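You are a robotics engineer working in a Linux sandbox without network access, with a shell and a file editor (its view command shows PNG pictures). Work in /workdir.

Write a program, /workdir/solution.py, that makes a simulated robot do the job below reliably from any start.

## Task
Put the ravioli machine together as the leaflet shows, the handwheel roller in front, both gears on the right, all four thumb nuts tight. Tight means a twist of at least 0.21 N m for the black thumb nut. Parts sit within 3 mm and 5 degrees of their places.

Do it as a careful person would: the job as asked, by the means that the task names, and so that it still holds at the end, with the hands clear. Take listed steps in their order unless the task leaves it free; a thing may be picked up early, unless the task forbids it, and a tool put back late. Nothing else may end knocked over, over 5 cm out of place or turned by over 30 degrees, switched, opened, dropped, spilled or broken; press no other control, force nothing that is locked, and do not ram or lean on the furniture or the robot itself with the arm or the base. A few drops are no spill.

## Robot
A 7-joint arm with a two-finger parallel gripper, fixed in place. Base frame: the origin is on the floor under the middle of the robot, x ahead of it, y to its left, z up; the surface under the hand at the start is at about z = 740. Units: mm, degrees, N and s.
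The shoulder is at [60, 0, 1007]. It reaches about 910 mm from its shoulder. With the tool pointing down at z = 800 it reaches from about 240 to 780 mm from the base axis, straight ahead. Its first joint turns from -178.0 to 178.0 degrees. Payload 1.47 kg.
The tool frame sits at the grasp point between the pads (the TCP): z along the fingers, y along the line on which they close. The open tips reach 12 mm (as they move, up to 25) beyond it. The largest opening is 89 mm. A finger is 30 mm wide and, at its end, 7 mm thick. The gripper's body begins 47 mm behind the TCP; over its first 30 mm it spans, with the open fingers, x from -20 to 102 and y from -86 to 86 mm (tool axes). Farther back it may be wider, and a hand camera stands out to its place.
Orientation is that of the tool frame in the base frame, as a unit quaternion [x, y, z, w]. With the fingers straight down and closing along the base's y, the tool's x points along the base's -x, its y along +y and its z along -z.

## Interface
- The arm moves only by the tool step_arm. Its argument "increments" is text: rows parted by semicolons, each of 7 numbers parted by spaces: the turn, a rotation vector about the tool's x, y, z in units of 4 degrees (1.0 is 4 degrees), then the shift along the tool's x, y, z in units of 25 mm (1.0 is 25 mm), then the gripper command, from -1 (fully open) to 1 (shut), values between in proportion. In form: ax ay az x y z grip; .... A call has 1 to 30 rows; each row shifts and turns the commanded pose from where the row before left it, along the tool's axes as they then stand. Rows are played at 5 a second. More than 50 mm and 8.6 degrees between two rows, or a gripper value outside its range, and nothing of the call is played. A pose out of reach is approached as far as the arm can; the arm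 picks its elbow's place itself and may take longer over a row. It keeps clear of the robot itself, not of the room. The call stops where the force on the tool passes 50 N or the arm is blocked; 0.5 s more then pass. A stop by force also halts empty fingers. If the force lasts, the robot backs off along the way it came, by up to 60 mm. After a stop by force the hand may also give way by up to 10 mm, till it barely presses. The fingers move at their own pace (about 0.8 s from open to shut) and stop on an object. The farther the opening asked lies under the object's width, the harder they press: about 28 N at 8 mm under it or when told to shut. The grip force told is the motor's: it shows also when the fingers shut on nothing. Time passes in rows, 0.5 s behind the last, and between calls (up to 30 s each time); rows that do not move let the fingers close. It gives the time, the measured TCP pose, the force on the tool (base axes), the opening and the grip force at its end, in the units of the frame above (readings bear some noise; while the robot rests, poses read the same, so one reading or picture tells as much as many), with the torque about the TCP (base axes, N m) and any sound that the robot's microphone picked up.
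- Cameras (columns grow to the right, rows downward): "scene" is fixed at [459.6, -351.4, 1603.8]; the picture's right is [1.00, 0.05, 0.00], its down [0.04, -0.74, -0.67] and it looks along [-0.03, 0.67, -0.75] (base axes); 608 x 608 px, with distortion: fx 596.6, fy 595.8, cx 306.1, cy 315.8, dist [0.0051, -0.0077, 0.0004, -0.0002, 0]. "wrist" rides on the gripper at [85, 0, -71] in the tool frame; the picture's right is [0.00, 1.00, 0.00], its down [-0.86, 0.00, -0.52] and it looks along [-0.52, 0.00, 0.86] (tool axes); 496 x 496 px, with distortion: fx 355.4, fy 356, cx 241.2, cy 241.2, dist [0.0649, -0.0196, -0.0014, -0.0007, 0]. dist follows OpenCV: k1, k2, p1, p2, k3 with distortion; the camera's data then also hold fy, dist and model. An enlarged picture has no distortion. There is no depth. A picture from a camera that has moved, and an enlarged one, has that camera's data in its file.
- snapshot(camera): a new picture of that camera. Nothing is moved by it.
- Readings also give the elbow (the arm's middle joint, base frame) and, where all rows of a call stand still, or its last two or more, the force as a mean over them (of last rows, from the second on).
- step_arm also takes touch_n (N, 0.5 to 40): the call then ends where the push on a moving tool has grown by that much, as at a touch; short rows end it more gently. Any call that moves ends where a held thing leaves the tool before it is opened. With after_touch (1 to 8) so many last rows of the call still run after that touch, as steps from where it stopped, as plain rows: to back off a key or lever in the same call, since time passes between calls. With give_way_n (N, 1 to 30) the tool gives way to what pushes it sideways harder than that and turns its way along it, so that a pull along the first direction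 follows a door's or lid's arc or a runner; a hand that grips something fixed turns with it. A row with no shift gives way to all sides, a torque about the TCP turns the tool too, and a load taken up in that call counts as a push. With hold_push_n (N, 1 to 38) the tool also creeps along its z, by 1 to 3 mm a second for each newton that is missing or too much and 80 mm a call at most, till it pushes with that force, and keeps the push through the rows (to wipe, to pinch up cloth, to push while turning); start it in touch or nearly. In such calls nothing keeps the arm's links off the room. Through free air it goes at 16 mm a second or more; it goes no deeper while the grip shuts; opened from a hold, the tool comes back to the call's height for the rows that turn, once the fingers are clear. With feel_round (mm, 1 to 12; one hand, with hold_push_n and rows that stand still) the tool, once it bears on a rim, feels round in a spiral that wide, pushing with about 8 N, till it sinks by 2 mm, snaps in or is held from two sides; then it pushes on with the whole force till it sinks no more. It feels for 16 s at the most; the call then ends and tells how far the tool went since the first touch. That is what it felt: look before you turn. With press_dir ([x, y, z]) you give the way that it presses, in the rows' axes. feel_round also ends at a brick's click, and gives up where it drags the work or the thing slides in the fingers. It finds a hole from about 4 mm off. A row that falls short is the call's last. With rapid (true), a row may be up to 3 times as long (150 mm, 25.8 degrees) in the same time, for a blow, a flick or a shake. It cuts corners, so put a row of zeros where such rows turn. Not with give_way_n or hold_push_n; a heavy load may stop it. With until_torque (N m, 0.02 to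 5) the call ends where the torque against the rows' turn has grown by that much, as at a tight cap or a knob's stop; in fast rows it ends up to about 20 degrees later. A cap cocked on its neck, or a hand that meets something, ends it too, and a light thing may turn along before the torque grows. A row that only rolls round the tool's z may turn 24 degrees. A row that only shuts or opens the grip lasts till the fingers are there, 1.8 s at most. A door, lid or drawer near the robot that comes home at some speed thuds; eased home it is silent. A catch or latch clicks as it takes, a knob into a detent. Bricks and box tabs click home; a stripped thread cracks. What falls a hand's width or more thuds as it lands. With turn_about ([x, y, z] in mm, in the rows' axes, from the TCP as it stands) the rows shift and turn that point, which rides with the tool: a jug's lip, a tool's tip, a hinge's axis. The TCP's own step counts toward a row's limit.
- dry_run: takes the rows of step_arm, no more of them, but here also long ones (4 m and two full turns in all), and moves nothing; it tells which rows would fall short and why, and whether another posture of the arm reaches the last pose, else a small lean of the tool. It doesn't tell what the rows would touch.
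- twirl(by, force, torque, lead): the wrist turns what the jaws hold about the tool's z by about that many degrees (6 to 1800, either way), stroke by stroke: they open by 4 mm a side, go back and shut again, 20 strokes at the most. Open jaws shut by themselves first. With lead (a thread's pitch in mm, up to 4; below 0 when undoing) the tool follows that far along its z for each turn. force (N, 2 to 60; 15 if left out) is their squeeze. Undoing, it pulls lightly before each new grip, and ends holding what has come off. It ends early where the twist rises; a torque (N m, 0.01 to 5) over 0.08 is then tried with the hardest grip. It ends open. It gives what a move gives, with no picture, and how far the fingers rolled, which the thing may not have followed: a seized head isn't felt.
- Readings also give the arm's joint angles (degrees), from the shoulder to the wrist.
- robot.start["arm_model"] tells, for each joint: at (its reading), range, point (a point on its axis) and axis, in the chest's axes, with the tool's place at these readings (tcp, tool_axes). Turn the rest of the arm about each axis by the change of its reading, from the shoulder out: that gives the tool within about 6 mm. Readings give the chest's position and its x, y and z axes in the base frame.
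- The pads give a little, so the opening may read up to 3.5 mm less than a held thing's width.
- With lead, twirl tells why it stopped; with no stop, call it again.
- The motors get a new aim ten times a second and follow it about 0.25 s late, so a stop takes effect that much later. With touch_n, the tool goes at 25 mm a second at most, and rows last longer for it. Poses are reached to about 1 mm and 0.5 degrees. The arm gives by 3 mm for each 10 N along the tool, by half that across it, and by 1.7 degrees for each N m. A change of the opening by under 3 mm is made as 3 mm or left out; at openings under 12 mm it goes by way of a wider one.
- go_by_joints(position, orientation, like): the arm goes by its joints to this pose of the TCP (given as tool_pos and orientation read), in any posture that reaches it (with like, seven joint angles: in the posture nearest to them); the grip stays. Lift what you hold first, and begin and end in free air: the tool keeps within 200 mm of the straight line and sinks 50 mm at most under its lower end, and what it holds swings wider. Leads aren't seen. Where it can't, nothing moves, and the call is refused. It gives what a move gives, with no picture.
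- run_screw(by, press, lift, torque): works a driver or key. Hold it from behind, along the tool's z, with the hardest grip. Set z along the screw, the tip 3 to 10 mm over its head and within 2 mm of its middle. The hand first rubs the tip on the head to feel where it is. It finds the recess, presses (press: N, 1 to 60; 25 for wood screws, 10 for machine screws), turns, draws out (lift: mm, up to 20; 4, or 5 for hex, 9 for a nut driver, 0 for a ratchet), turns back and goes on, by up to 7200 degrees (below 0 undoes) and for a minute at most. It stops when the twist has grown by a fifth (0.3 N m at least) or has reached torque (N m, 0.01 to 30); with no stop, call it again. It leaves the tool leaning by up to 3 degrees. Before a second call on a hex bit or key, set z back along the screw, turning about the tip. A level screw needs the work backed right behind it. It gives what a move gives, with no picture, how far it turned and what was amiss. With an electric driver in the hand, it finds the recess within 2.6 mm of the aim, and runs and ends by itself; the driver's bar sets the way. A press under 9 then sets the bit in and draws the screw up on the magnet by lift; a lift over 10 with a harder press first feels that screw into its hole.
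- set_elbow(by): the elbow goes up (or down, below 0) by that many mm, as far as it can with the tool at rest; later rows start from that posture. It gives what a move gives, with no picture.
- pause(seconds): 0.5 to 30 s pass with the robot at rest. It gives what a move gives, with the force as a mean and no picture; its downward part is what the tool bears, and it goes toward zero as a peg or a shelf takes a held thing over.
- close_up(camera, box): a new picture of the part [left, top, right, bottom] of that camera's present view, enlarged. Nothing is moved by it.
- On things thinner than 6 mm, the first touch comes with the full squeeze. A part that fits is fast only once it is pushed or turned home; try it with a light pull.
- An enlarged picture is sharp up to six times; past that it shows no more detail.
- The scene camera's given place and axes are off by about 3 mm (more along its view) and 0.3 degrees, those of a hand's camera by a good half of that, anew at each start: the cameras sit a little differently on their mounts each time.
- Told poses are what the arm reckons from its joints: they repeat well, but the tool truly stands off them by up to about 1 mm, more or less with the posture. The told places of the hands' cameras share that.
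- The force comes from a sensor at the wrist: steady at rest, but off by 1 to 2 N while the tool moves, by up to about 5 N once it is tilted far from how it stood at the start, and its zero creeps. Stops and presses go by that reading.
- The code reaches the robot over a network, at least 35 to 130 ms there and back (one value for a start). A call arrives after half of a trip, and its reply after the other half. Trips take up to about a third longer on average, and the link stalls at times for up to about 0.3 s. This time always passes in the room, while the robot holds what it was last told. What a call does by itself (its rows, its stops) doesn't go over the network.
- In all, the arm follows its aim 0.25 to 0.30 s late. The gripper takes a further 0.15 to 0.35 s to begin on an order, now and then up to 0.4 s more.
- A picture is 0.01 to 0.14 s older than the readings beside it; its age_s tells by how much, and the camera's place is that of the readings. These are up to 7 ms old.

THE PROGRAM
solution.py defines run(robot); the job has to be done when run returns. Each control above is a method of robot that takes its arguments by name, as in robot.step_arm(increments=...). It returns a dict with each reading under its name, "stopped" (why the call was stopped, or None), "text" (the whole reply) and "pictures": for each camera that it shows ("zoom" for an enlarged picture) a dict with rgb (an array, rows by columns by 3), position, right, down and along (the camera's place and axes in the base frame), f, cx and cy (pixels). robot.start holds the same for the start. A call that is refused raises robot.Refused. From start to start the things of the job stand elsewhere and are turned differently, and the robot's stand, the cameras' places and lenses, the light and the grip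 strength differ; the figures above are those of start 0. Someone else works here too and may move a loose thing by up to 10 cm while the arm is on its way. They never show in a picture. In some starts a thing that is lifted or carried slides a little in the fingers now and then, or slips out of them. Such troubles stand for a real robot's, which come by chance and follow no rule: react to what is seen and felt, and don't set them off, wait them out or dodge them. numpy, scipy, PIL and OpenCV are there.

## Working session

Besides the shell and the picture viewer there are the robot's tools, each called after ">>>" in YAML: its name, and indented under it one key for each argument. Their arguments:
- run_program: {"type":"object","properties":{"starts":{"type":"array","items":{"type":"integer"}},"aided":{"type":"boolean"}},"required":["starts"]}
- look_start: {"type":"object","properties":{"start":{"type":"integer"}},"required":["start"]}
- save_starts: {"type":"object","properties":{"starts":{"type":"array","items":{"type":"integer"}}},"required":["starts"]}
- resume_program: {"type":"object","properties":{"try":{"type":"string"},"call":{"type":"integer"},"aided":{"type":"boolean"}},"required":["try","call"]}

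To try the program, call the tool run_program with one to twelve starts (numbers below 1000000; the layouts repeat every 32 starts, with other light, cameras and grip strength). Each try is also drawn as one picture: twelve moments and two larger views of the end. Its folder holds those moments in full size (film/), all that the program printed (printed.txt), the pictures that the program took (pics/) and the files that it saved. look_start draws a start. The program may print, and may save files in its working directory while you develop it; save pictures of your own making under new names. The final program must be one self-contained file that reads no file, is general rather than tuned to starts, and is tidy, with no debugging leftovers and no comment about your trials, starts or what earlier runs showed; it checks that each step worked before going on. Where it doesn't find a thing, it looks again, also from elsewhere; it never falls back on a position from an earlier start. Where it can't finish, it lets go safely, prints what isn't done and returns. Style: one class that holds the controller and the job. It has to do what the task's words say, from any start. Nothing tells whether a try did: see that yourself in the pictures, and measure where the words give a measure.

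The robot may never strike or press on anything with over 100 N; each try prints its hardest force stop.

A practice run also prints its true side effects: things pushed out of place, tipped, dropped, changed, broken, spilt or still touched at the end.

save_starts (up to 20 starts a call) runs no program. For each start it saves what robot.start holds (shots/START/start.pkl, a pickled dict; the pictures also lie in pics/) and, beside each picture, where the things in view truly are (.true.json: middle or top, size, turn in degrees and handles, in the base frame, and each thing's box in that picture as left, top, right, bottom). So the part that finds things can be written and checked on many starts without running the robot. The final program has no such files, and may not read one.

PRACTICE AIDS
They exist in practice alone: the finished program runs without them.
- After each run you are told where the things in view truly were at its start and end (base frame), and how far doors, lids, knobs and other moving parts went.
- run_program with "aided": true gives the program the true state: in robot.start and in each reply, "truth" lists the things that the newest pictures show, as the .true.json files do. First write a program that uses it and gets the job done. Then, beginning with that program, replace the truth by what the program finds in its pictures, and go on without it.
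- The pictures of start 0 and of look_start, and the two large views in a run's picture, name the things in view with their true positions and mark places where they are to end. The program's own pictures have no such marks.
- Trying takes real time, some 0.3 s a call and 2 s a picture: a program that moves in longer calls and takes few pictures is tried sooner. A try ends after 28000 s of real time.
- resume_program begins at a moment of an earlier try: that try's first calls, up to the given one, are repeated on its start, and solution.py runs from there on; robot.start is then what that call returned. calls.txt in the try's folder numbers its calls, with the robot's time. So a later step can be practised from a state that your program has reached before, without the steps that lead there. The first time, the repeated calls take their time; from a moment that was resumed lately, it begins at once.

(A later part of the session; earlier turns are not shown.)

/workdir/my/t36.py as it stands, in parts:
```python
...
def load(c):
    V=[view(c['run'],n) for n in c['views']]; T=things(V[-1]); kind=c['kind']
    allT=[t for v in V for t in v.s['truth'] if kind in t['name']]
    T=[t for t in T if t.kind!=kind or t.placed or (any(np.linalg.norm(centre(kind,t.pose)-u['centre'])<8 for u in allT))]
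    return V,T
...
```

>>> run_program:
  starts: [41,43,128,129,130,131,140,141,142,143]
  aided: true

```text
start 41: the program ran to its end; ended at 1470 s after 363 calls; force stops 0; side effects: none; picture: runs/036_start41/film.png
truly, at the start (base frame, mm): white lower bearing middle [19.0, 556.0, 751.0], turned 26.0 degrees; blue upper bearing middle [119.0, 583.0, 751.0], turned -38.0 degrees; white lower bearing middle [265.0, 430.0, 751.0], turned 50.0 degrees; blue upper bearing middle [123.0, 371.0, 751.0], turned -153.0 degrees; white lower bearing middle [315.0, 296.0, 751.0], turned -37.0 degrees; blue upper bearing middle [480.0, 513.0, 751.0], turned -172.0 degrees; white lower bearing middle [145.0, 521.0, 751.0], turned -154.0 degrees; blue upper bearing middle [177.0, 460.0, 751.0], turned -173.0 degrees; handwheel roller middle [201.0, 604.0, 776.0], turned -45.0 degrees; plain roller middle [267.0, 650.0, 776.0], turned -45.0 degrees; catch pan middle [751.0, -8.0, 750.0], turned 29.0 degrees; yellow finger guard middle [573.0, 199.0, 771.0], turned -49.0 degrees; clamp bar middle [524.0, 132.0, 754.0], turned 43.0 degrees; yellow finger guard middle [603.0, 225.0, 771.0], turned -49.0 degrees; clamp bar middle [576.0, 371.0, 754.0], turned 15.0 degrees; filling hopper middle [728.0, 248.0, 772.0], turned -50.0 degrees
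truly, at the end (base frame, mm): white lower bearing middle [383.0, 432.0, 827.0], turned -45.0 degrees; blue upper bearing middle [345.0, 395.0, 849.0], turned -45.0 degrees; white lower bearing middle [466.0, 275.0, 827.0], turned -45.0 degrees; blue upper bearing middle [466.0, 275.0, 849.0], turned 135.0 degrees; white lower bearing middle [346.0, 395.0, 827.0], turned -45.0 degrees; blue upper bearing middle [503.0, 312.0, 849.0], turned 135.0 degrees; white lower bearing middle [503.0, 312.0, 827.0], turned 135.0 degrees; blue upper bearing middle [383.0, 433.0, 849.0], turned 135.0 degrees; handwheel roller middle [401.0, 340.0, 838.0], turned -45.0 degrees; plain roller middle [449.0, 366.0, 838.0], turned -45.0 degrees; catch pan middle [424.0, 356.0, 758.0], turned 135.0 degrees; yellow finger guard middle [381.0, 311.0, 833.0], turned -45.0 degrees; clamp bar middle [364.0, 413.0, 874.0], turned 135.0 degrees; yellow finger guard middle [466.0, 397.0, 833.0], turned -45.0 degrees; clamp bar middle [485.0, 293.0, 874.0], turned -45.0 degrees; filling hopper middle [424.0, 354.0, 904.0], turned -45.0 degrees

start 43: the program ran to its end; ended at 1524 s after 377 calls; force stops 0; side effects: none; picture: runs/036_start43/film.png
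truly, at the start (base frame, mm): white lower bearing middle [494.0, 467.0, 751.0], turned 100.0 degrees; blue upper bearing middle [728.0, 165.0, 751.0], turned -161.0 degrees; white lower bearing middle [444.0, 328.0, 751.0], turned 42.0 degrees; blue upper bearing middle [489.0, 84.0, 751.0], turned 14.0 degrees; white lower bearing middle [405.0, 517.0, 751.0], turned -1.0 degrees; blue upper bearing middle [434.0, 400.0, 751.0], turned 112.0 degrees; white lower bearing middle [413.0, 258.0, 751.0], turned 114.0 degrees; blue upper bearing middle [436.0, 139.0, 751.0], turned -90.0 degrees; handwheel roller middle [555.0, 298.0, 776.0], turned -99.0 degrees; plain roller middle [631.0, 271.0, 776.0], turned -99.0 degrees; catch pan middle [466.0, -470.0, 750.0], turned 9.0 degrees; yellow finger guard middle [696.0, -281.0, 771.0], turned -86.0 degrees; clamp bar middle [444.0, -160.0, 754.0], turned -86.0 degrees; yellow finger guard middle [736.0, -278.0, 771.0], turned -86.0 degrees; clamp bar middle [566.0, -256.0, 754.0], turned -77.0 degrees; filling hopper middle [684.0, -136.0, 772.0], turned 13.0 degrees
truly, at the end (base frame, mm): white lower bearing middle [626.0, -85.0, 827.0], turned 90.0 degrees; blue upper bearing middle [626.0, -86.0, 849.0], turned -90.0 degrees; white lower bearing middle [574.0, -85.0, 827.0], turned 90.0 degrees; blue upper bearing middle [574.0, -85.0, 849.0], turned -90.0 degrees; white lower bearing middle [573.0, 85.0, 827.0], turned -90.0 degrees; blue upper bearing middle [626.0, 85.0, 849.0], turned 90.0 degrees; white lower bearing middle [627.0, 85.0, 827.0], turned 90.0 degrees; blue upper bearing middle [573.0, 85.0, 849.0], turned -90.0 degrees; handwheel roller middle [574.0, 7.0, 838.0], turned -90.0 degrees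; plain roller middle [627.0, -7.0, 838.0], turned -90.0 degrees; catch pan middle [601.0, 1.0, 758.0], turned 90.0 degrees; yellow finger guard middle [660.0, 0.0, 833.0], turned -90.0 degrees; clamp bar middle [601.0, -86.0, 874.0], turned -90.0 degrees; yellow finger guard middle [540.0, -1.0, 833.0], turned 90.0 degrees; clamp bar middle [601.0, 85.0, 874.0], turned -90.0 degrees; filling hopper middle [601.0, 0.0, 904.0], turned -90.0 degrees

start 128: the program ran to its end; ended at 1504 s after 380 calls; force stops 0; side effects: none; picture: runs/036_start128/film.png
truly, at the start (base frame, mm): white lower bearing middle [93.0, 587.0, 751.0], turned -107.0 degrees; blue upper bearing middle [166.0, 387.0, 751.0], turned -83.0 degrees; white lower bearing middle [305.0, 518.0, 751.0], turned 175.0 degrees; blue upper bearing middle [6.0, 636.0, 751.0], turned -54.0 degrees; white lower bearing middle [14.0, 748.0, 751.0], turned 5.0 degrees; blue upper bearing middle [213.0, 555.0, 751.0], turned 25.0 degrees; white lower bearing middle [61.0, 515.0, 751.0], turned 107.0 degrees; blue upper bearing middle [319.0, 765.0, 751.0], turned -55.0 degrees; handwheel roller middle [201.0, 660.0, 776.0], turned -44.0 degrees; plain roller middle [267.0, 708.0, 776.0], turned -44.0 degrees; catch pan middle [602.0, 72.0, 750.0], turned -54.0 degrees; yellow finger guard middle [665.0, 202.0, 771.0], turned -52.0 degrees; clamp bar middle [429.0, 281.0, 754.0], turned 58.0 degrees; yellow finger guard middle [696.0, 227.0, 771.0], turned -52.0 degrees; clamp bar middle [531.0, 181.0, 754.0], turned -54.0 degrees; filling hopper middle [626.0, 422.0, 772.0], turned 133.0 degrees
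truly, at the end (base frame, mm): white lower bearing middle [345.0, 466.0, 827.0], turned 135.0 degrees; blue upper bearing middle [503.0, 383.0, 849.0], turned -45.0 degrees; white lower bearing middle [465.0, 346.0, 827.0], turned 135.0 degrees; blue upper bearing middle [345.0, 466.0, 849.0], turned -45.0 degrees; white lower bearing middle [503.0, 383.0, 827.0], turned -45.0 degrees; blue upper bearing middle [383.0, 503.0, 849.0], turned -45.0 degrees; white lower bearing middle [383.0, 504.0, 827.0], turned 135.0 degrees; blue upper bearing middle [466.0, 345.0, 849.0], turned 135.0 degrees; handwheel roller middle [399.0, 411.0, 838.0], turned -45.0 degrees; plain roller middle [447.0, 439.0, 838.0], turned -45.0 degrees; catch pan middle [424.0, 426.0, 758.0], turned 135.0 degrees; yellow finger guard middle [467.0, 467.0, 833.0], turned 135.0 degrees; clamp bar middle [484.0, 365.0, 874.0], turned 135.0 degrees; yellow finger guard middle [382.0, 382.0, 833.0], turned 135.0 degrees; clamp bar middle [364.0, 485.0, 874.0], turned -44.0 degrees; filling hopper middle [424.0, 424.0, 904.0], turned -45.0 degrees

start 129: the program ran to its end; ended at 1541 s after 395 calls; force stops 0; side effects: none; picture: runs/036_start129/film.png
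truly, at the start (base frame, mm): white lower bearing middle [486.0, 477.0, 751.0], turned 143.0 degrees; blue upper bearing middle [734.0, 256.0, 751.0], turned -87.0 degrees; white lower bearing middle [372.0, 297.0, 751.0], turned -150.0 degrees; blue upper bearing middle [685.0, 148.0, 751.0], turned -27.0 degrees; white lower bearing middle [533.0, 200.0, 751.0], turned 180.0 degrees; blue upper bearing middle [376.0, 469.0, 751.0], turned 99.0 degrees; white lower bearing middle [383.0, 377.0, 751.0], turned 151.0 degrees; blue upper bearing middle [455.0, 385.0, 751.0], turned 96.0 degrees; handwheel roller middle [555.0, 357.0, 776.0], turned -90.0 degrees; plain roller middle [635.0, 342.0, 776.0], turned -90.0 degrees; catch pan middle [434.0, -371.0, 750.0], turned -164.0 degrees; yellow finger guard middle [552.0, -199.0, 771.0], turned -87.0 degrees; clamp bar middle [443.0, -119.0, 754.0], turned -78.0 degrees; yellow finger guard middle [592.0, -197.0, 771.0], turned -87.0 degrees; clamp bar middle [413.0, -211.0, 754.0], turned -84.0 degrees; filling hopper middle [744.0, -263.0, 772.0], turned 75.0 degrees
truly, at the end (base frame, mm): white lower bearing middle [577.0, 135.0, 827.0], turned 90.0 degrees; blue upper bearing middle [524.0, -35.0, 849.0], turned -90.0 degrees; white lower bearing middle [577.0, -35.0, 827.0], turned 90.0 degrees; blue upper bearing middle [577.0, -36.0, 849.0], turned -90.0 degrees; white lower bearing middle [524.0, -36.0, 827.0], turned 90.0 degrees; blue upper bearing middle [523.0, 135.0, 849.0], turned 90.0 degrees; white lower bearing middle [523.0, 135.0, 827.0], turned 90.0 degrees; blue upper bearing middle [576.0, 134.0, 849.0], turned 90.0 degrees; handwheel roller middle [523.0, 58.0, 838.0], turned -90.0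 degrees; plain roller middle [577.0, 43.0, 838.0], turned -90.0 degrees; catch pan middle [551.0, 51.0, 758.0], turned -90.0 degrees; yellow finger guard middle [610.0, 49.0, 833.0], turned 90.0 degrees; clamp bar middle [551.0, 135.0, 874.0], turned -90.0 degrees; yellow finger guard middle [490.0, 50.0, 833.0], turned 90.0 degrees; clamp bar middle [549.0, -35.0, 874.0], turned -90.0 degrees; filling hopper middle [550.0, 49.0, 904.0], turned -90.0 degrees

start 130: the program ran to its end; ended at 1637 s after 421 calls; force stops 0; side effects: none; picture: runs/036_start130/film.png
truly, at the start (base frame, mm): white lower bearing middle [146.0, 460.0, 751.0], turned -90.0 degrees; blue upper bearing middle [189.0, 774.0, 751.0], turned -9.0 degrees; white lower bearing middle [236.0, 586.0, 751.0], turned -163.0 degrees; blue upper bearing middle [247.0, 488.0, 751.0], turned -19.0 degrees; white lower bearing middle [347.0, 488.0, 751.0], turned 145.0 degrees; blue upper bearing middle [395.0, 453.0, 751.0], turned -136.0 degrees; white lower bearing middle [560.0, 531.0, 751.0], turned 80.0 degrees; blue upper bearing middle [144.0, 596.0, 751.0], turned -85.0 degrees; handwheel roller middle [366.0, 600.0, 776.0], turned -35.0 degrees; plain roller middle [424.0, 657.0, 776.0], turned -35.0 degrees; catch pan middle [694.0, 23.0, 750.0], turned 171.0 degrees; yellow finger guard middle [731.0, 183.0, 771.0], turned -60.0 degrees; clamp bar middle [518.0, 239.0, 754.0], turned -129.0 degrees; yellow finger guard middle [765.0, 203.0, 771.0], turned -60.0 degrees; clamp bar middle [568.0, 128.0, 754.0], turned -46.0 degrees; filling hopper middle [880.0, 287.0, 772.0], turned 60.0 degrees
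truly, at the end (base frame, mm): white lower bearing middle [609.0, 348.0, 827.0], turned -45.0 degrees; blue upper bearing middle [609.0, 348.0, 849.0], turned -45.0 degrees; white lower bearing middle [451.0, 431.0, 827.0], turned 135.0 degrees; blue upper bearing middle [489.0, 468.0, 849.0], turned -45.0 degrees; white lower bearing middle [489.0, 468.0, 827.0], turned 135.0 degrees; blue upper bearing middle [572.0, 310.0, 849.0], turned 135.0 degrees; white lower bearing middle [572.0, 311.0, 827.0], turned -45.0 degrees; blue upper bearing middle [451.0, 431.0, 849.0], turned -45.0 degrees; handwheel roller middle [506.0, 377.0, 838.0], turned -45.0 degrees; plain roller middle [554.0, 403.0, 838.0], turned -45.0 degrees; catch pan middle [530.0, 391.0, 758.0], turned 135.0 degrees; yellow finger guard middle [573.0, 431.0, 833.0], turned -45.0 degrees; clamp bar middle [590.0, 329.0, 874.0], turned 135.0 degrees; yellow finger guard middle [487.0, 347.0, 833.0], turned 135.0 degrees; clamp bar middle [471.0, 450.0, 874.0], turned -45.0 degrees; filling hopper middle [531.0, 390.0, 904.0], turned 134.0 degrees

start 131: the program ran to its end; ended at 1502 s after 379 calls; force stops 0; side effects: none; picture: runs/036_start131/film.png
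truly, at the start (base frame, mm): white lower bearing middle [145.0, 779.0, 751.0], turned -20.0 degrees; blue upper bearing middle [177.0, 470.0, 751.0], turned 124.0 degrees; white lower bearing middle [360.0, 541.0, 751.0], turned -148.0 degrees; blue upper bearing middle [53.0, 710.0, 751.0], turned 129.0 degrees; white lower bearing middle [212.0, 540.0, 751.0], turned -75.0 degrees; blue upper bearing middle [136.0, 527.0, 751.0], turned -145.0 degrees; white lower bearing middle [0.0, 512.0, 751.0], turned -174.0 degrees; blue upper bearing middle [217.0, 416.0, 751.0], turned -145.0 degrees; handwheel roller middle [220.0, 630.0, 776.0], turned -45.0 degrees; plain roller middle [287.0, 676.0, 776.0], turned -45.0 degrees; catch pan middle [587.0, 30.0, 750.0], turned -50.0 degrees; yellow finger guard middle [597.0, 173.0, 771.0], turned -45.0 degrees; clamp bar middle [431.0, 198.0, 754.0], turned -60.0 degrees; yellow finger guard middle [626.0, 202.0, 771.0], turned -45.0 degrees; clamp bar middle [464.0, 135.0, 754.0], turned -45.0 degrees; filling hopper middle [629.0, 285.0, 772.0], turned -42.0 degrees
truly, at the end (base frame, mm): white lower bearing middle [430.0, 310.0, 827.0], turned 135.0 degrees; blue upper bearing middle [347.0, 468.0, 849.0], turned 135.0 degrees; blue upper bearing middle [467.0, 348.0, 849.0], turned 135.0 degrees; white lower bearing middle [310.0, 431.0, 827.0], turned -45.0 degrees; blue upper bearing middle [310.0, 430.0, 849.0], turned 136.0 degrees; white lower bearing middle [348.0, 468.0, 827.0], turned 135.0 degrees; blue upper bearing middle [430.0, 310.0, 849.0], turned 135.0 degrees; handwheel roller middle [365.0, 376.0, 838.0], turned -45.0 degrees; plain roller middle [413.0, 402.0, 838.0], turned -45.0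 degrees; catch pan middle [388.0, 391.0, 758.0], turned -45.0 degrees; yellow finger guard middle [431.0, 432.0, 833.0], turned 135.0 degrees; clamp bar middle [329.0, 450.0, 874.0], turned -45.0 degrees; yellow finger guard middle [347.0, 347.0, 833.0], turned 135.0 degrees; clamp bar middle [449.0, 329.0, 874.0], turned -45.0 degrees; filling hopper middle [388.0, 389.0, 904.0], turned 135.0 degrees; black thumb nut middle [371.0, 492.0, 881.0], turned -62.0 degrees

start 140: the program ran to its end; ended at 1405 s after 360 calls; force stops 0; side effects: none; picture: runs/036_start140/film.png
truly, at the start (base frame, mm): white lower bearing middle [212.0, 374.0, 751.0], turned -77.0 degrees; blue upper bearing middle [300.0, 228.0, 751.0], turned -7.0 degrees; white lower bearing middle [376.0, 266.0, 751.0], turned 106.0 degrees; blue upper bearing middle [148.0, 358.0, 751.0], turned -63.0 degrees; white lower bearing middle [620.0, 327.0, 751.0], turned 79.0 degrees; blue upper bearing middle [356.0, 124.0, 751.0], turned -111.0 degrees; white lower bearing middle [476.0, 289.0, 751.0], turned -59.0 degrees; blue upper bearing middle [485.0, 110.0, 751.0], turned 103.0 degrees; handwheel roller middle [347.0, 402.0, 776.0], turned -46.0 degrees; plain roller middle [415.0, 447.0, 776.0], turned -46.0 degrees; catch pan middle [820.0, -230.0, 750.0], turned -35.0 degrees; yellow finger guard middle [830.0, -50.0, 771.0], turned -49.0 degrees; clamp bar middle [652.0, 11.0, 754.0], turned -49.0 degrees; yellow finger guard middle [860.0, -24.0, 771.0], turned -49.0 degrees; clamp bar middle [662.0, -70.0, 754.0], turned 123.0 degrees; filling hopper middle [914.0, 24.0, 772.0], turned -46.0 degrees
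truly, at the end (base frame, mm): white lower bearing middle [522.0, 218.0, 827.0], turned -45.0 degrees; blue upper bearing middle [522.0, 218.0, 849.0], turned -45.0 degrees; white lower bearing middle [560.0, 256.0, 827.0], turned 135.0 degrees; blue upper bearing middle [559.0, 256.0, 849.0], turned -45.0 degrees; white lower bearing middle [642.0, 98.0, 827.0], turned 135.0 degrees; blue upper bearing middle [680.0, 135.0, 849.0], turned -44.0 degrees; white lower bearing middle [680.0, 136.0, 827.0], turned -45.0 degrees; blue upper bearing middle [642.0, 98.0, 849.0], turned 135.0 degrees; handwheel roller middle [577.0, 163.0, 838.0], turned -45.0 degrees; plain roller middle [625.0, 190.0, 838.0], turned -45.0 degrees; catch pan middle [601.0, 179.0, 758.0], turned -45.0 degrees; yellow finger guard middle [644.0, 219.0, 833.0], turned -45.0 degrees; clamp bar middle [662.0, 117.0, 874.0], turned -45.0 degrees; yellow finger guard middle [559.0, 134.0, 833.0], turned 135.0 degrees; clamp bar middle [541.0, 238.0, 874.0], turned 135.0 degrees; filling hopper middle [602.0, 177.0, 904.0], turned -45.0 degrees

start 141: the program ran to its end; ended at 2104 s after 590 calls; force stops 0; side effects: none; picture: runs/036_start141/film.png
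truly, at the start (base frame, mm): white lower bearing middle [5.0, 546.0, 751.0], turned -146.0 degrees; blue upper bearing middle [130.0, 565.0, 751.0], turned 7.0 degrees; white lower bearing middle [60.0, 596.0, 751.0], turned 48.0 degrees; blue upper bearing middle [158.0, 440.0, 751.0], turned 104.0 degrees; white lower bearing middle [207.0, 478.0, 751.0], turned -113.0 degrees; blue upper bearing middle [226.0, 419.0, 751.0], turned 84.0 degrees; white lower bearing middle [84.0, 454.0, 751.0], turned -180.0 degrees; blue upper bearing middle [475.0, 523.0, 751.0], turned 109.0 degrees; handwheel roller middle [199.0, 604.0, 776.0], turned -48.0 degrees; plain roller middle [268.0, 647.0, 776.0], turned -48.0 degrees; catch pan middle [675.0, 18.0, 750.0], turned 133.0 degrees; yellow finger guard middle [577.0, 246.0, 771.0], turned -57.0 degrees; clamp bar middle [425.0, 180.0, 754.0], turned 158.0 degrees; yellow finger guard middle [611.0, 267.0, 771.0], turned -57.0 degrees; clamp bar middle [508.0, 123.0, 754.0], turned -56.0 degrees; filling hopper middle [756.0, 298.0, 772.0], turned -48.0 degrees
truly, at the end (base frame, mm): white lower bearing middle [310.0, 431.0, 827.0], turned 135.0 degrees; blue upper bearing middle [430.0, 310.0, 849.0], turned -45.0 degrees; white lower bearing middle [430.0, 310.0, 827.0], turned -45.0 degrees; blue upper bearing middle [309.0, 430.0, 849.0], turned 135.0 degrees; white lower bearing middle [468.0, 348.0, 827.0], turned 135.0 degrees; blue upper bearing middle [467.0, 347.0, 849.0], turned -45.0 degrees; white lower bearing middle [347.0, 468.0, 827.0], turned 135.0 degrees; blue upper bearing middle [347.0, 468.0, 849.0], turned 135.0 degrees; handwheel roller middle [364.0, 376.0, 838.0], turned -45.0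 degrees; plain roller middle [412.0, 403.0, 838.0], turned -45.0 degrees; catch pan middle [389.0, 390.0, 758.0], turned -45.0 degrees; yellow finger guard middle [431.0, 431.0, 833.0], turned 135.0 degrees; clamp bar middle [449.0, 330.0, 874.0], turned 135.0 degrees; yellow finger guard middle [346.0, 347.0, 833.0], turned 135.0 degrees; clamp bar middle [329.0, 450.0, 874.0], turned -45.0 degrees; filling hopper middle [389.0, 389.0, 904.0], turned 135.0 degrees

start 142: the program ran to its end; ended at 1497 s after 382 calls; force stops 0; side effects: none; picture: runs/036_start142/film.png
truly, at the start (base frame, mm): white lower bearing middle [65.0, 589.0, 751.0], turned 175.0 degrees; blue upper bearing middle [213.0, 435.0, 751.0], turned -137.0 degrees; white lower bearing middle [149.0, 395.0, 751.0], turned 38.0 degrees; blue upper bearing middle [241.0, 315.0, 751.0], turned 13.0 degrees; white lower bearing middle [396.0, 460.0, 751.0], turned -20.0 degrees; blue upper bearing middle [99.0, 635.0, 751.0], turned 34.0 degrees; white lower bearing middle [193.0, 356.0, 751.0], turned 130.0 degrees; blue upper bearing middle [425.0, 577.0, 751.0], turned -127.0 degrees; handwheel roller middle [240.0, 541.0, 776.0], turned -50.0 degrees; plain roller middle [311.0, 582.0, 776.0], turned -50.0 degrees; catch pan middle [638.0, -81.0, 750.0], turned 50.0 degrees; yellow finger guard middle [679.0, 109.0, 771.0], turned -44.0 degrees; clamp bar middle [624.0, 293.0, 754.0], turned -155.0 degrees; yellow finger guard middle [707.0, 138.0, 771.0], turned -44.0 degrees; clamp bar middle [548.0, 98.0, 754.0], turned 101.0 degrees; filling hopper middle [835.0, 200.0, 772.0], turned -127.0 degrees
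truly, at the end (base frame, mm): white lower bearing middle [418.0, 397.0, 827.0], turned 135.0 degrees; blue upper bearing middle [381.0, 360.0, 849.0], turned 135.0 degrees; white lower bearing middle [538.0, 277.0, 827.0], turned -45.0 degrees; blue upper bearing middle [538.0, 277.0, 849.0], turned -45.0 degrees; white lower bearing middle [501.0, 239.0, 827.0], turned 135.0 degrees; blue upper bearing middle [418.0, 397.0, 849.0], turned -45.0 degrees; white lower bearing middle [381.0, 360.0, 827.0], turned 135.0 degrees; blue upper bearing middle [501.0, 240.0, 849.0], turned 135.0 degrees; handwheel roller middle [436.0, 305.0, 838.0], turned -45.0 degrees; plain roller middle [484.0, 332.0, 838.0], turned -45.0 degrees; catch pan middle [458.0, 319.0, 758.0], turned -45.0 degrees; yellow finger guard middle [502.0, 361.0, 833.0], turned -45.0 degrees; clamp bar middle [520.0, 259.0, 874.0], turned -45.0 degrees; yellow finger guard middle [417.0, 275.0, 833.0], turned -45.0 degrees; clamp bar middle [400.0, 379.0, 874.0], turned 135.0 degrees; filling hopper middle [460.0, 320.0, 904.0], turned -45.0 degrees

start 143: the program ran to its end; ended at 1493 s after 372 calls; force stops 0; side effects: none; picture: runs/036_start143/film.png
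truly, at the start (base frame, mm): white lower bearing middle [373.0, 523.0, 751.0], turned -18.0 degrees; blue upper bearing middle [431.0, 372.0, 751.0], turned 66.0 degrees; white lower bearing middle [426.0, 522.0, 751.0], turned 173.0 degrees; blue upper bearing middle [363.0, 442.0, 751.0], turned -49.0 degrees; white lower bearing middle [351.0, 354.0, 751.0], turned -80.0 degrees; blue upper bearing middle [478.0, 443.0, 751.0], turned 141.0 degrees; white lower bearing middle [350.0, -139.0, 751.0], turned 112.0 degrees; blue upper bearing middle [417.0, 119.0, 751.0], turned -54.0 degrees; handwheel roller middle [554.0, 331.0, 776.0], turned -85.0 degrees; plain roller middle [635.0, 323.0, 776.0], turned -85.0 degrees; catch pan middle [410.0, -422.0, 750.0], turned 134.0 degrees; yellow finger guard middle [580.0, -291.0, 771.0], turned -108.0 degrees; clamp bar middle [519.0, -175.0, 754.0], turned -93.0 degrees; yellow finger guard middle [618.0, -304.0, 771.0], turned -108.0 degrees; clamp bar middle [463.0, -260.0, 754.0], turned -68.0 degrees; filling hopper middle [712.0, -61.0, 772.0], turned 82.0 degrees
truly, at the end (base frame, mm): white lower bearing middle [577.0, 85.0, 827.0], turned -90.0 degrees; blue upper bearing middle [524.0, -85.0, 849.0], turned 90.0 degrees; white lower bearing middle [524.0, 85.0, 827.0], turned 90.0 degrees; blue upper bearing middle [524.0, 85.0, 849.0], turned -90.0 degrees; white lower bearing middle [577.0, -85.0, 827.0], turned -90.0 degrees; blue upper bearing middle [577.0, 85.0, 849.0], turned 90.0 degrees; white lower bearing middle [524.0, -85.0, 827.0], turned 90.0 degrees; blue upper bearing middle [577.0, -86.0, 849.0], turned -90.0 degrees; handwheel roller middle [524.0, 8.0, 838.0], turned -90.0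 degrees; plain roller middle [577.0, -8.0, 838.0], turned -90.0 degrees; catch pan middle [550.0, 1.0, 758.0], turned -90.0 degrees; yellow finger guard middle [610.0, -1.0, 833.0], turned -90.0 degrees; clamp bar middle [551.0, -85.0, 874.0], turned -90.0 degrees; yellow finger guard middle [490.0, 0.0, 833.0], turned -90.0 degrees; clamp bar middle [549.0, 84.0, 874.0], turned -90.0 degrees; filling hopper middle [550.0, 0.0, 904.0], turned -90.0 degrees
```

```bash
cd /workdir; ./my/sb 036 30; for d in runs/036_*; do python - $d <<'E'
import pickle,glob,sys,numpy as np
f=sorted(glob.glob(sys.argv[1]+'/sh/*.pkl'))
best={}
for g in f[-6:]:
    d=pickle.load(open(g,'rb')); F=np.linalg.inv(d['frame'])
    for t in d['truth'] or []:
        if 'nut' in t['name']:
            p=(F[:3,:3]@t['centre']+F[:3,3]).round().astype(int); best[(p[0]>0,p[1]>0)]=p.tolist()
print(sys.argv[1],list(best.values()))
E
done
```

```text
--- 036_start128
#72 Setback: the fingers missed the white bearing.
#376 The machine is put together.
#376 END robot 1504s wall 2270s
--- 036_start129
#33 Setback: the pan slipped out of the fingers.
#311 Setback: the nut slipped out of the fingers.
#390 The machine is put together.
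#390 END robot 1541s wall 2327s
--- 036_start130
#180 Setback: the blue bearing slipped out of the fingers.
#417 The machine is put together.
#417 END robot 1637s wall 2474s
--- 036_start131
#170 Setback: the blue bearing slipped out of the fingers.
#376 The machine is put together.
#376 END robot 1502s wall 2278s
--- 036_start140
#356 The machine is put together.
#356 END robot 1405s wall 2156s
--- 036_start141
#84 Setback: the white bearing slipped out of the fingers.
#110 Setback: the white bearing is not where it was.
#139 Setback: it found no way there; nothing moved.
#287 Setback: the blue bearing slipped out of the fingers.
#553 The machine is put together.
#553 END robot 2104s wall 3171s
--- 036_start142
#381 The machine is put together.
#381 END robot 1497s wall 2331s
--- 036_start143
#371 The machine is put together.
#371 END robot 1493s wall 2302s
--- 036_start41
#362 The machine is put together.
#362 END robot 1470s wall 2285s
--- 036_start43
#196 Setback: the fingers missed the blue bearing.
#375 The machine is put together.
#375 END robot 1524s wall 2357s
runs/036_start128 []
runs/036_start129 [[-85, 60, 141], [85, 61, 141], [85, -59, 141]]
runs/036_start130 [[86, -61, 141], [86, 60, 141], [-85, -60, 141]]
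runs/036_start131 []
runs/036_start140 [[86, -60, 141]]
runs/036_start141 [[-85, 61, 141], [85, -60, 141]]
runs/036_start142 []
runs/036_start143 []
runs/036_start41 []
runs/036_start43 [[-86, 59, 141], [84, -61, 141]]
```

```bash
cd /workdir; grep twirl runs/036_start128/log.txt | cut -c1-330 | head -9; for d in runs/036_*; do echo $d; awk '/twirl/{l=$0; n++; t=1; next} t{print n, l; n=0; t=0}' $d/log.txt | sed -E "s/.*^([0-9]+) +#[0-9]+ [0-9]+s twirl (\[[^]]*\]).*fingers rolled: ([-0-9.]+).*/\1x \2 \3/" | tr '\n' ';'; echo; done; ./my/dr 036 141; ./my/lg 036 141 | grep -E "^==|Setback|RECOVER|REFUSED" | cut -c1-150
```

```text
   #295 736s twirl [-84.9  60.3 164.4] F[ 0.1 -0.9 -0.1] w41.2 ['fingers rolled: 1080.0', 'strokes: 7']
   #296 799s twirl [-84.6  60.1 161.8] F[ 0.3 -0.7 -0.2] w41.2 ['fingers rolled: 890.0', 'strokes: 6']
   #297 834s twirl [-84.7  60.1 161.4] F[ 0.3 -0.9 -0.1] w41.2 ['fingers rolled: 183.0', 'strokes: 4', 'stopped: the twist at the wrist rose to the torque asked for']
   #298 846s twirl [-84.7  60.1 161.4] F[ 0.1 -0.7  0.0] w41.2 ['fingers rolled: 1.0', 'strokes: 2', 'stopped: the twist at the wrist rose to the torque asked for']
   #314 939s twirl [-85.1 -59.4 166.1] F[ 0.1 -0.6 -0.1] w41.2 ['fingers rolled: 1070.0', 'strokes: 7']
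   #315 1002s twirl [-85.1 -59.4 162.8] F[-0.1 -0.7  0.0] w41.2 ['fingers rolled: 890.0', 'strokes: 6']
   #316 1045s twirl [-85.4 -60.1 162.5] F[ 0.1 -0.5 -0.1] w40.9 ['fingers rolled: 206.0', 'strokes: 5', 'stopped: the twist at the wrist rose to the torque asked for']
   #317 1058s twirl [-85.8 -60.0 162.4] F[-0.2 -0.4 -0.2] w43.1 ['fingers rolled: 1.0', 'strokes: 2', 'stopped: the twist at the wrist rose to the torque asked for']
   #334 1151s twirl [ 85.6  59.5 164.8] F[ 0.2 -0.5 -0.1] w41.2 ['fingers rolled: 1050.0', 'strokes: 7']
runs/036_start128
4x [-84.7  60.1 161.4] 1.0;4x [-85.8 -60.0 162.4] 1.0;4x [ 85.6  59.3 162.1] 1.0;4x [ 85.1 -59.9 162.8] 0.0;
runs/036_start129
4x [-85.3  59.2 162.7] 1.0;4x [-85.3 -59.4 162.5] 1.0;4x [ 84.6  61.4 161.9] 0.0;4x [ 85.0 -58.1 158.1] 1.0;
runs/036_start130
4x [-85.8  60.5 158.4] 1.0;4x [-84.9 -59.2 161.7] 1.0;4x [ 85.0  60.2 158.8] 1.0;4x [ 85.3 -59.8 161.6] 21.0;
runs/036_start131
4x [-84.7  60.3 158.8] 1.0;4x [-84.6 -59.7 162.5] 0.0;4x [ 85.4  60.3 163.5] 0.0;4x [ 85.6 -59.3 162.6] 20.0;
runs/036_start140
4x [-84.8  59.5 161.7] 0.0;4x [-84.7 -59.5 162.2] 0.0;4x [ 85.4  59.8 160.8] 0.0;4x [ 85.2 -60.0 163.3] 0.0;
runs/036_start141
4x [-85.8  61.8 161.5] 1.0;4x [-85.1 -58.9 161.6] 1.0;4x [ 85.0  60.0 162.9] 15.0;4x [ 84.8 -58.4 158.3] 0.0;
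runs/036_start142
4x [-85.1  60.1 160.9] 1.0;4x [-84.7 -60.1 159.4] 0.0;4x [ 85.4  60.0 161.8] 1.0;4x [ 85.2 -60.5 158.7] 0.0;
runs/036_start143
4x [-84.7  62.2 163.7] 0.0;4x [-85.2 -58.0 161.8] 0.0;4x [ 85.3  61.4 163.6] 15.0;4x [ 84.8 -58.8 158.5] 0.0;
runs/036_start41
4x [-85.0  60.8 161.8] 1.0;5x [-85.9 -60.3 163.3] 1.0;4x [ 85.2  59.7 161.3] 0.0;4x [ 84.9 -59.3 162.0] 0.0;
runs/036_start43
4x [-85.0  60.9 162.1] 1.0;4x [-85.5 -59.0 162.0] 1.0;4x [ 85.2  60.7 164.3] 1.0;4x [ 85.0 -60.1 161.4] 1.0;
gua[242 69 6] -whi ->[-384 -158 0][0 0 1] whi[-380 -82 3]up[0.2 0 1]c55 !ng is not where it was -whi ->[-380 -85 25][0 0 -1] stage !y there; nothing moved blu[-316 -50 17]up[0 1 0]c55 blu[-197 -170 17]up[0 1 0]c51 stage
== #35 pan -> [0.0 0.0 8.0]  from [463.7 -64.4  -0.0] w3 c0.0 tilt0 | seat drop 0.0 tilt0 (0s cpu)
== #63 white bearing -> [-85.0  26.5  76.0]  from [-261.3 -169.4    0.0] w25 c0.0 tilt0 | seat drop 0.0 tilt0 (2s cpu)
== #78 white bearing -> [-85.0 -26.5  76.0]  from [-383.3 -159.9   -0.0] w25 c0.0 tilt0 | seat drop 0.0 tilt0 (2s cpu)
Setback: the white bearing slipped out of the fingers.
RECOVER spot [-383.4 -158.0   23.8] truth [-383 -158   11]/0 [-379  -84   11]/0 [-192  -64   11]/0 [-85  27  87]/0
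== #90 white bearing -> [-85.0 -26.5  76.0]  from [-384.1 -158.5    0.0] w25 c0.0 tilt0 | seat drop 0.0 tilt0 (2s cpu)
== #105 white bearing -> [85.0 26.5 76.0]  from [-380.4  -81.8    2.9] w25 c0.0 tilt10 | seat drop 0.0 tilt0 (1s cpu)
Setback: the white bearing is not where it was.
RECOVER spot [-380.4  -81.8    2.9] truth [-85 -26  87]/0 [-379  -84   11]/0 [-192  -64   11]/0 [-85  27  87]/0
== #117 white bearing -> [85.0 26.5 76.0]  from [-191.6  -65.4    0.0] w25 c0.0 tilt0 | seat drop 0.0 tilt0 (1s cpu)
== #131 white bearing -> [ 85.0 -26.5  76.0]  from [-379.8  -84.7   25.4] w33 c3.0 tilt60 | STAGE drop 0.0 tilt30 (22s cpu)
REFUSED go_by_joints [125.3  41.9   0.0 114.5  91.4 -57.5 -27.6] from [74.7 52.4 -0.1 54.5 23.5 84.2  1.3]
REFUSED go_by_joints [125.3  41.9   0.0 114.5  91.4 -57.5 -27.6] from [ 98.9  47.0   1.6  84.9  55.1  12.4 -11.6]
REFUSED go_by_joints [112.1  44.4   0.8  99.7  73.2 -22.6 -19.6] from [ 98.9  47.0   1.6  84.9  55.1  12.4 -11.6]
REFUSED go_by_joints [112.1  44.4   0.8  99.7  73.2 -22.6 -19.6] from [102.7  45.6   4.5  93.2  59.7  -6.8 -13.2]
Setback: it found no way there; nothing moved.
RECOVER spot [-379.8  -84.7   25.4] truth [-85 -26  87]/0 [-379  -84   11]/0 [85 27 87]/0 [-85  27  87]/0
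== #145 white bearing -> [ 85.0 -26.5  76.0]  from [-379.7  -84.7   25.4] w33 c3.0 tilt60 | STAGE drop 0.0 tilt30 (23s cpu)
REFUSED go_by_joints [125.2  45.0   0.0 115.6  87.7 -57.2 -22.6] from [  96.3   12.3    5.1  119.1  -23.4   41.2 -107.2]
REFUSED go_by_joints [110.7  28.6   2.5 117.4  32.2  -8.0 -64.9] from [  96.3   12.3    5.1  119.1  -23.4   41.2 -107.2]
REFUSED go_by_joints [110.7  28.6   2.5 117.4  32.2  -8.0 -64.9] from [ 99.5  20.7   7.7 118.1   1.2  17.0 -83.8]
REFUSED go_by_joints [110.7  28.6   2.5 117.4  32.2  -8.0 -64.9] from [103.9  24.7   6.0 117.6  13.6   4.9 -71.7]
Setback: it found no way there; nothing moved.
RECOVER spot [-379.7  -84.7   25.4] truth [-85 -26  87]/0 [-379  -84   11]/0 [85 27 87]/0 [-85  27  87]/0
== #156 white bearing -> [ 85.0 -26.5  76.0]  from [-380.0  -84.5   25.4] w33 c3.0 tilt60 | STAGE drop 0.0 tilt30 (23s cpu)
REFUSED go_by_joints [125.2  45.3   0.0 114.8  88.5 -57.3 -23.2] from [  95.8   12.5    5.6  118.8  -23.2   41.5 -107.2]
REFUSED go_by_joints [110.5  28.9   2.8 116.8  32.7  -7.9 -65.2] from [  95.8   12.5    5.6  118.8  -23.2   41.5 -107.2]
REFUSED go_by_joints [110.5  28.9   2.8 116.8  32.7  -7.9 -65.2] from [100.3  21.0   6.9 117.4   2.6  17.2 -84.6]
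REFUSED go_by_joints [110.5  28.9   2.8 116.8  32.7  -7.9 -65.2] from [101.7  25.1   8.0 117.3  11.5   4.6 -70.2]
Setback: it found no way there; nothing moved.
RECOVER spot [-380.0  -84.5   25.4] truth [-85 -26  87]/0 [-379  -84   11]/0 [85 27 87]/0 [-85  27  87]/0
== #167 white bearing -> [ 85.0 -26.5  76.0]  from [-380.0  -84.9   25.4] w33 c3.0 tilt60 | STAGE drop 0.0 tilt30 (24s cpu)
REFUSED go_by_joints [125.2  41.3   0.0 116.0  90.0 -57.1 -26.6] from [73.7 52.0  2.3 55.2 21.5 83.5  2.5]
REFUSED go_by_joints [125.2  41.3   0.0 116.0  90.0 -57.1 -26.6] from [ 99.8  46.7   0.8  85.5  56.1  13.3 -12.1]
REFUSED go_by_joints [112.5  44.0   0.4 100.7  73.1 -21.9 -19.3] from [ 99.8  46.7   0.8  85.5  56.1  13.3 -12.1]
REFUSED go_by_joints [112.5  44.0   0.4 100.7  73.1 -21.9 -19.3] from [105.1  45.1   1.6  94.0  60.4  -4.8 -12.3]
Setback: it found no way there; nothing moved.
RECOVER spot [-380.0  -84.9   25.4] truth [-85 -26  87]/0 [-379  -84   11]/0 [85 27 87]/0 [-85  27  87]/0
== #178 white bearing -> [ 85.0 -26.5  76.0]  from [-379.8  -84.7   25.4] w33 c3.0 tilt60 | STAGE drop 0.0 tilt30 (20s cpu)
REFUSED go_by_joints [125.2  45.0   0.0 115.4  87.9 -57.2 -22.7] from [  96.5   12.4    4.9  118.9  -23.1   41.3 -107.3]
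REFUSED go_by_joints [110.8  28.7   2.5 117.2  32.4  -7.9 -65.0] from [  96.5   12.4    4.9  118.9  -23.1   41.3 -107.3]
REFUSED go_by_joints [110.8  28.7   2.5 117.2  32.4  -7.9 -65.0] from [100.0  20.8   7.3 117.9   1.7  16.8 -84.0]
REFUSED go_by_joints [110.8  28.7   2.5 117.2  32.4  -7.9 -65.0] from [101.9  24.8   7.8 117.8  10.6   4.1 -69.2]
Setback: it found no way there; nothing moved.
RECOVER spot [-379.8  -84.7   25.4] truth [-85 -26  87]/0 [-379  -84   11]/0 [85 27 87]/0 [-85  27  87]/0
== #189 white bearing -> [ 85.0 -26.5  76.0]  from [-379.8  -85.2   25.4] w33 c3.0 tilt60 | STAGE drop 0.0 tilt30 (20s cpu)
REFUSED go_by_joints [125.2  41.1   0.0 116.4  89.6 -57.1 -26.3] from [73.0 52.0  3.7 55.3 20.4 83.2  2.7]
REFUSED go_by_joints [125.2  41.1   0.0 116.4  89.6 -57.1 -26.3] from [ 97.9  46.6   3.3  86.0  53.1  12.6 -10.8]
REFUSED go_by_joints [111.6  43.8   1.6 101.2  71.4 -22.2 -18.5] from [ 97.9  46.6   3.3  86.0  53.1  12.6 -10.8]
REFUSED go_by_joints [111.6  43.8   1.6 101.2  71.4 -22.2 -18.5] from [102.4  45.2   5.4  94.6  57.3  -6.7 -11.3]
Setback: it found no way there; nothing moved.
RECOVER spot [-379.8  -85.2   25.4] truth [-85 -26  87]/0 [-379  -84   11]/0 [85 27 87]/0 [-85  27  87]/0
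== #200 white bearing -> [ 85.0 -26.5  76.0]  from [-380.0  -84.8   25.4] w33 c3.0 tilt60 | STAGE drop 0.0 tilt30 (19s cpu)
REFUSED go_by_joints [125.2  45.2   0.0 115.0  88.3 -57.3 -23.0] from [  96.7   12.5    4.7  118.7  -22.7   41.7 -107.4]
REFUSED go_by_joints [111.0  28.9   2.4 116.9  32.8  -7.8 -65.2] from [  96.7   12.5    4.7  118.7  -22.7   41.7 -107.4]
REFUSED go_by_joints [111.0  28.9   2.4 116.9  32.8  -7.8 -65.2] from [100.1  20.9   7.1 117.6   1.1  17.2 -83.6]
REFUSED go_by_joints [111.0  28.9   2.4 116.9  32.8  -7.8 -65.2] from [101.6  25.1   8.1 117.4  10.2   4.6 -69.1]
Setback: it found no way there; nothing moved.
RECOVER spot [-380.0  -84.8   25.4] truth [-85 -26  87]/0 [-379  -84   11]/0 [85 27 87]/0 [-85  27  87]/0
== #211 white bearing -> [ 85.0 -26.5  76.0]  from [-379.9  -85.0   25.4] w33 c3.0 tilt60 | STAGE drop 0.0 tilt30 (20s cpu)
REFUSED go_by_joints [125.2  40.9   0.0 116.9  89.1 -56.9 -25.9] from [73.9 51.8  1.8 55.5 21.8 83.4  2.2]
REFUSED go_by_joints [125.2  40.9   0.0 116.9  89.1 -56.9 -25.9] from [100.9  46.4  -0.9  85.9  57.2  13.8 -12.7]
REFUSED go_by_joints [113.0  43.6  -0.5 101.4  73.2 -21.6 -19.3] from [100.9  46.4  -0.9  85.9  57.2  13.8 -12.7]
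REFUSED go_by_joints [113.0  43.6  -0.5 101.4  73.2 -21.6 -19.3] from [104.7  44.9   1.8  94.2  61.9  -4.7 -14.3]
Setback: it found no way there; nothing moved.
RECOVER spot [-379.9  -85.0   25.4] truth [-85 -26  87]/0 [-379  -84   11]/0 [85 27 87]/0 [-85  27  87]/0
== #222 white bearing -> [ 85.0 -26.5  76.0]  from [-379.7  -84.9   25.4] w25 c3.0 tilt30 | STAGE drop 0.0 tilt60 (20s cpu)
== #227 white bearing -> [ 85.0 -26.5  76.0]  from [-379.5  -84.3    3.4] w25 c0.5 tilt0 | seat drop 0.0 tilt0 (1s cpu)
== #245 plain roller -> [-0.0 26.5 98.0]  from [-276.1   98.2   36.0] w52 c0.0 tilt7 | seat drop 0.0 tilt7 (1s cpu)
== #261 handwheel roller -> [ -0.0 -26.5  98.0]  from [-278.8   19.5   36.0] w52 c0.0 tilt7 | seat drop 0.0 tilt60 (1s cpu)
REFUSED go_by_joints [  67.2  -19.6    0.0  154.0   57.8  -22.6 -134.2] from [ 74.4  29.7   4.0  97.3  -8.5  47.0 -49.1]
== #281 blue bearing -> [-85.0  26.5  98.0]  from [-307.9  -56.5    0.0] w25 c1.0 tilt0 | seat drop 0.0 tilt0 (4s cpu)
Setback: the blue bearing slipped out of the fingers.
RECOVER spot [-308.4  -56.7   45.4] truth [-310  -59   17]/90 [-200 -126   11]/0 [-137  -93   11]/0 [-33 156  11]/0
== #293 blue bearing -> [-85.0  26.5  98.0]  from [-34.7 155.1  -0.0] w25 c1.0 tilt0 | seat drop 0.0 tilt0 (3s cpu)
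== #307 blue bearing -> [-85.0 -26.5  98.0]  from [-199.6 -125.1   -0.0] w25 c1.0 tilt0 | seat drop 4.0 tilt0 (4s cpu)
== #321 blue bearing -> [85.0 26.5 98.0]  from [-136.1  -93.8    0.0] w25 c1.8 tilt15 | seat drop 14.5 tilt15 (2s cpu)
== #336 blue bearing -> [ 85.0 -26.5  98.0]  from [-316.1  -49.5   16.5] w25 c3.0 tilt45 | STAGE drop 0.0 tilt45 (15s cpu)
== #343 blue bearing -> [ 85.0 -26.5  98.0]  from [-305.3  -68.8   16.5] w25 c1.0 tilt0 | STAGE drop 0.0 tilt0 (17s cpu)
== #363 blue bearing -> [ 85.0 -26.5  98.0]  from [-197.2 -170.4   16.5] w25 c3.0 tilt45 | STAGE drop 0.0 tilt45 (15s cpu)
REFUSED go_by_joints [-10.1   6.8   0.0 129.2 -97.3 -19.5  77.1] from [ 82.3  36.0   2.5  58.3  -5.8 130.5  -6.2]
REFUSED go_by_joints [-10.1   6.8   0.0 129.2 -97.3 -19.5  77.1] from [ 35.6  21.5   1.8  93.5 -51.3  55.7  35.2]
REFUSED go_by_joints [-10.1   6.8   0.0 129.2 -97.3 -19.5  77.1] from [ 13.1  14.2   0.6 111.3 -73.6  18.3  55.4]
== #381 blue bearing -> [ 85.0 -26.5  98.0]  from [380.0 -77.1   0.0] w25 c1.0 tilt0 | seat drop 16.0 tilt0 (1s cpu)
== #397 guard -> [-0.0 60.0 68.0]  from [233.0  30.9   6.0] w4 c0.5 tilt0 | seat drop 12.0 tilt0 (7s cpu)
== #414 guard -> [ -0.0 -60.0  68.0]  from [242.0  69.4   6.0] w4 c0.5 tilt0 | seat drop 12.0 tilt0 (3s cpu)
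== #431 bar -> [-85.0   0.0 120.0]  from [ 272.0 -106.6   -0.0] w24 c0.0 tilt0 | seat drop 0.0 tilt0 (0s cpu)
== #446 bar -> [ 85.0   0.0 120.0]  from [ 172.3 -123.3    0.0] w24 c0.0 tilt0 | seat drop 0.0 tilt0 (0s cpu)
== #461 nut -> [-85.0  60.0 132.0]  from [ -99.4 -155.6    0.0] w27 c0.0 tilt0 | seat drop 0.0 tilt0 (1s cpu)
== #481 nut -> [-85.0 -60.0 132.0]  from [  50.1 -159.1    0.0] w27 c0.0 tilt0 | seat drop 0.0 tilt0 (0s cpu)
== #500 nut -> [ 85.0  60.0 132.0]  from [  99.0 -166.1    0.0] w27 c0.0 tilt0 | seat drop 0.0 tilt0 (0s cpu)
== #519 nut -> [ 85.0 -60.0 132.0]  from [ -12.2 -201.4    0.0] w27 c0.0 tilt0 | seat drop 0.0 tilt0 (0s cpu)
== #537 hopper -> [ -0.0   0.0 132.0]  from [324.0 193.2  -0.0] w3 c1.0 tilt10 | seat drop 0.0 tilt10 (0s cpu)
```

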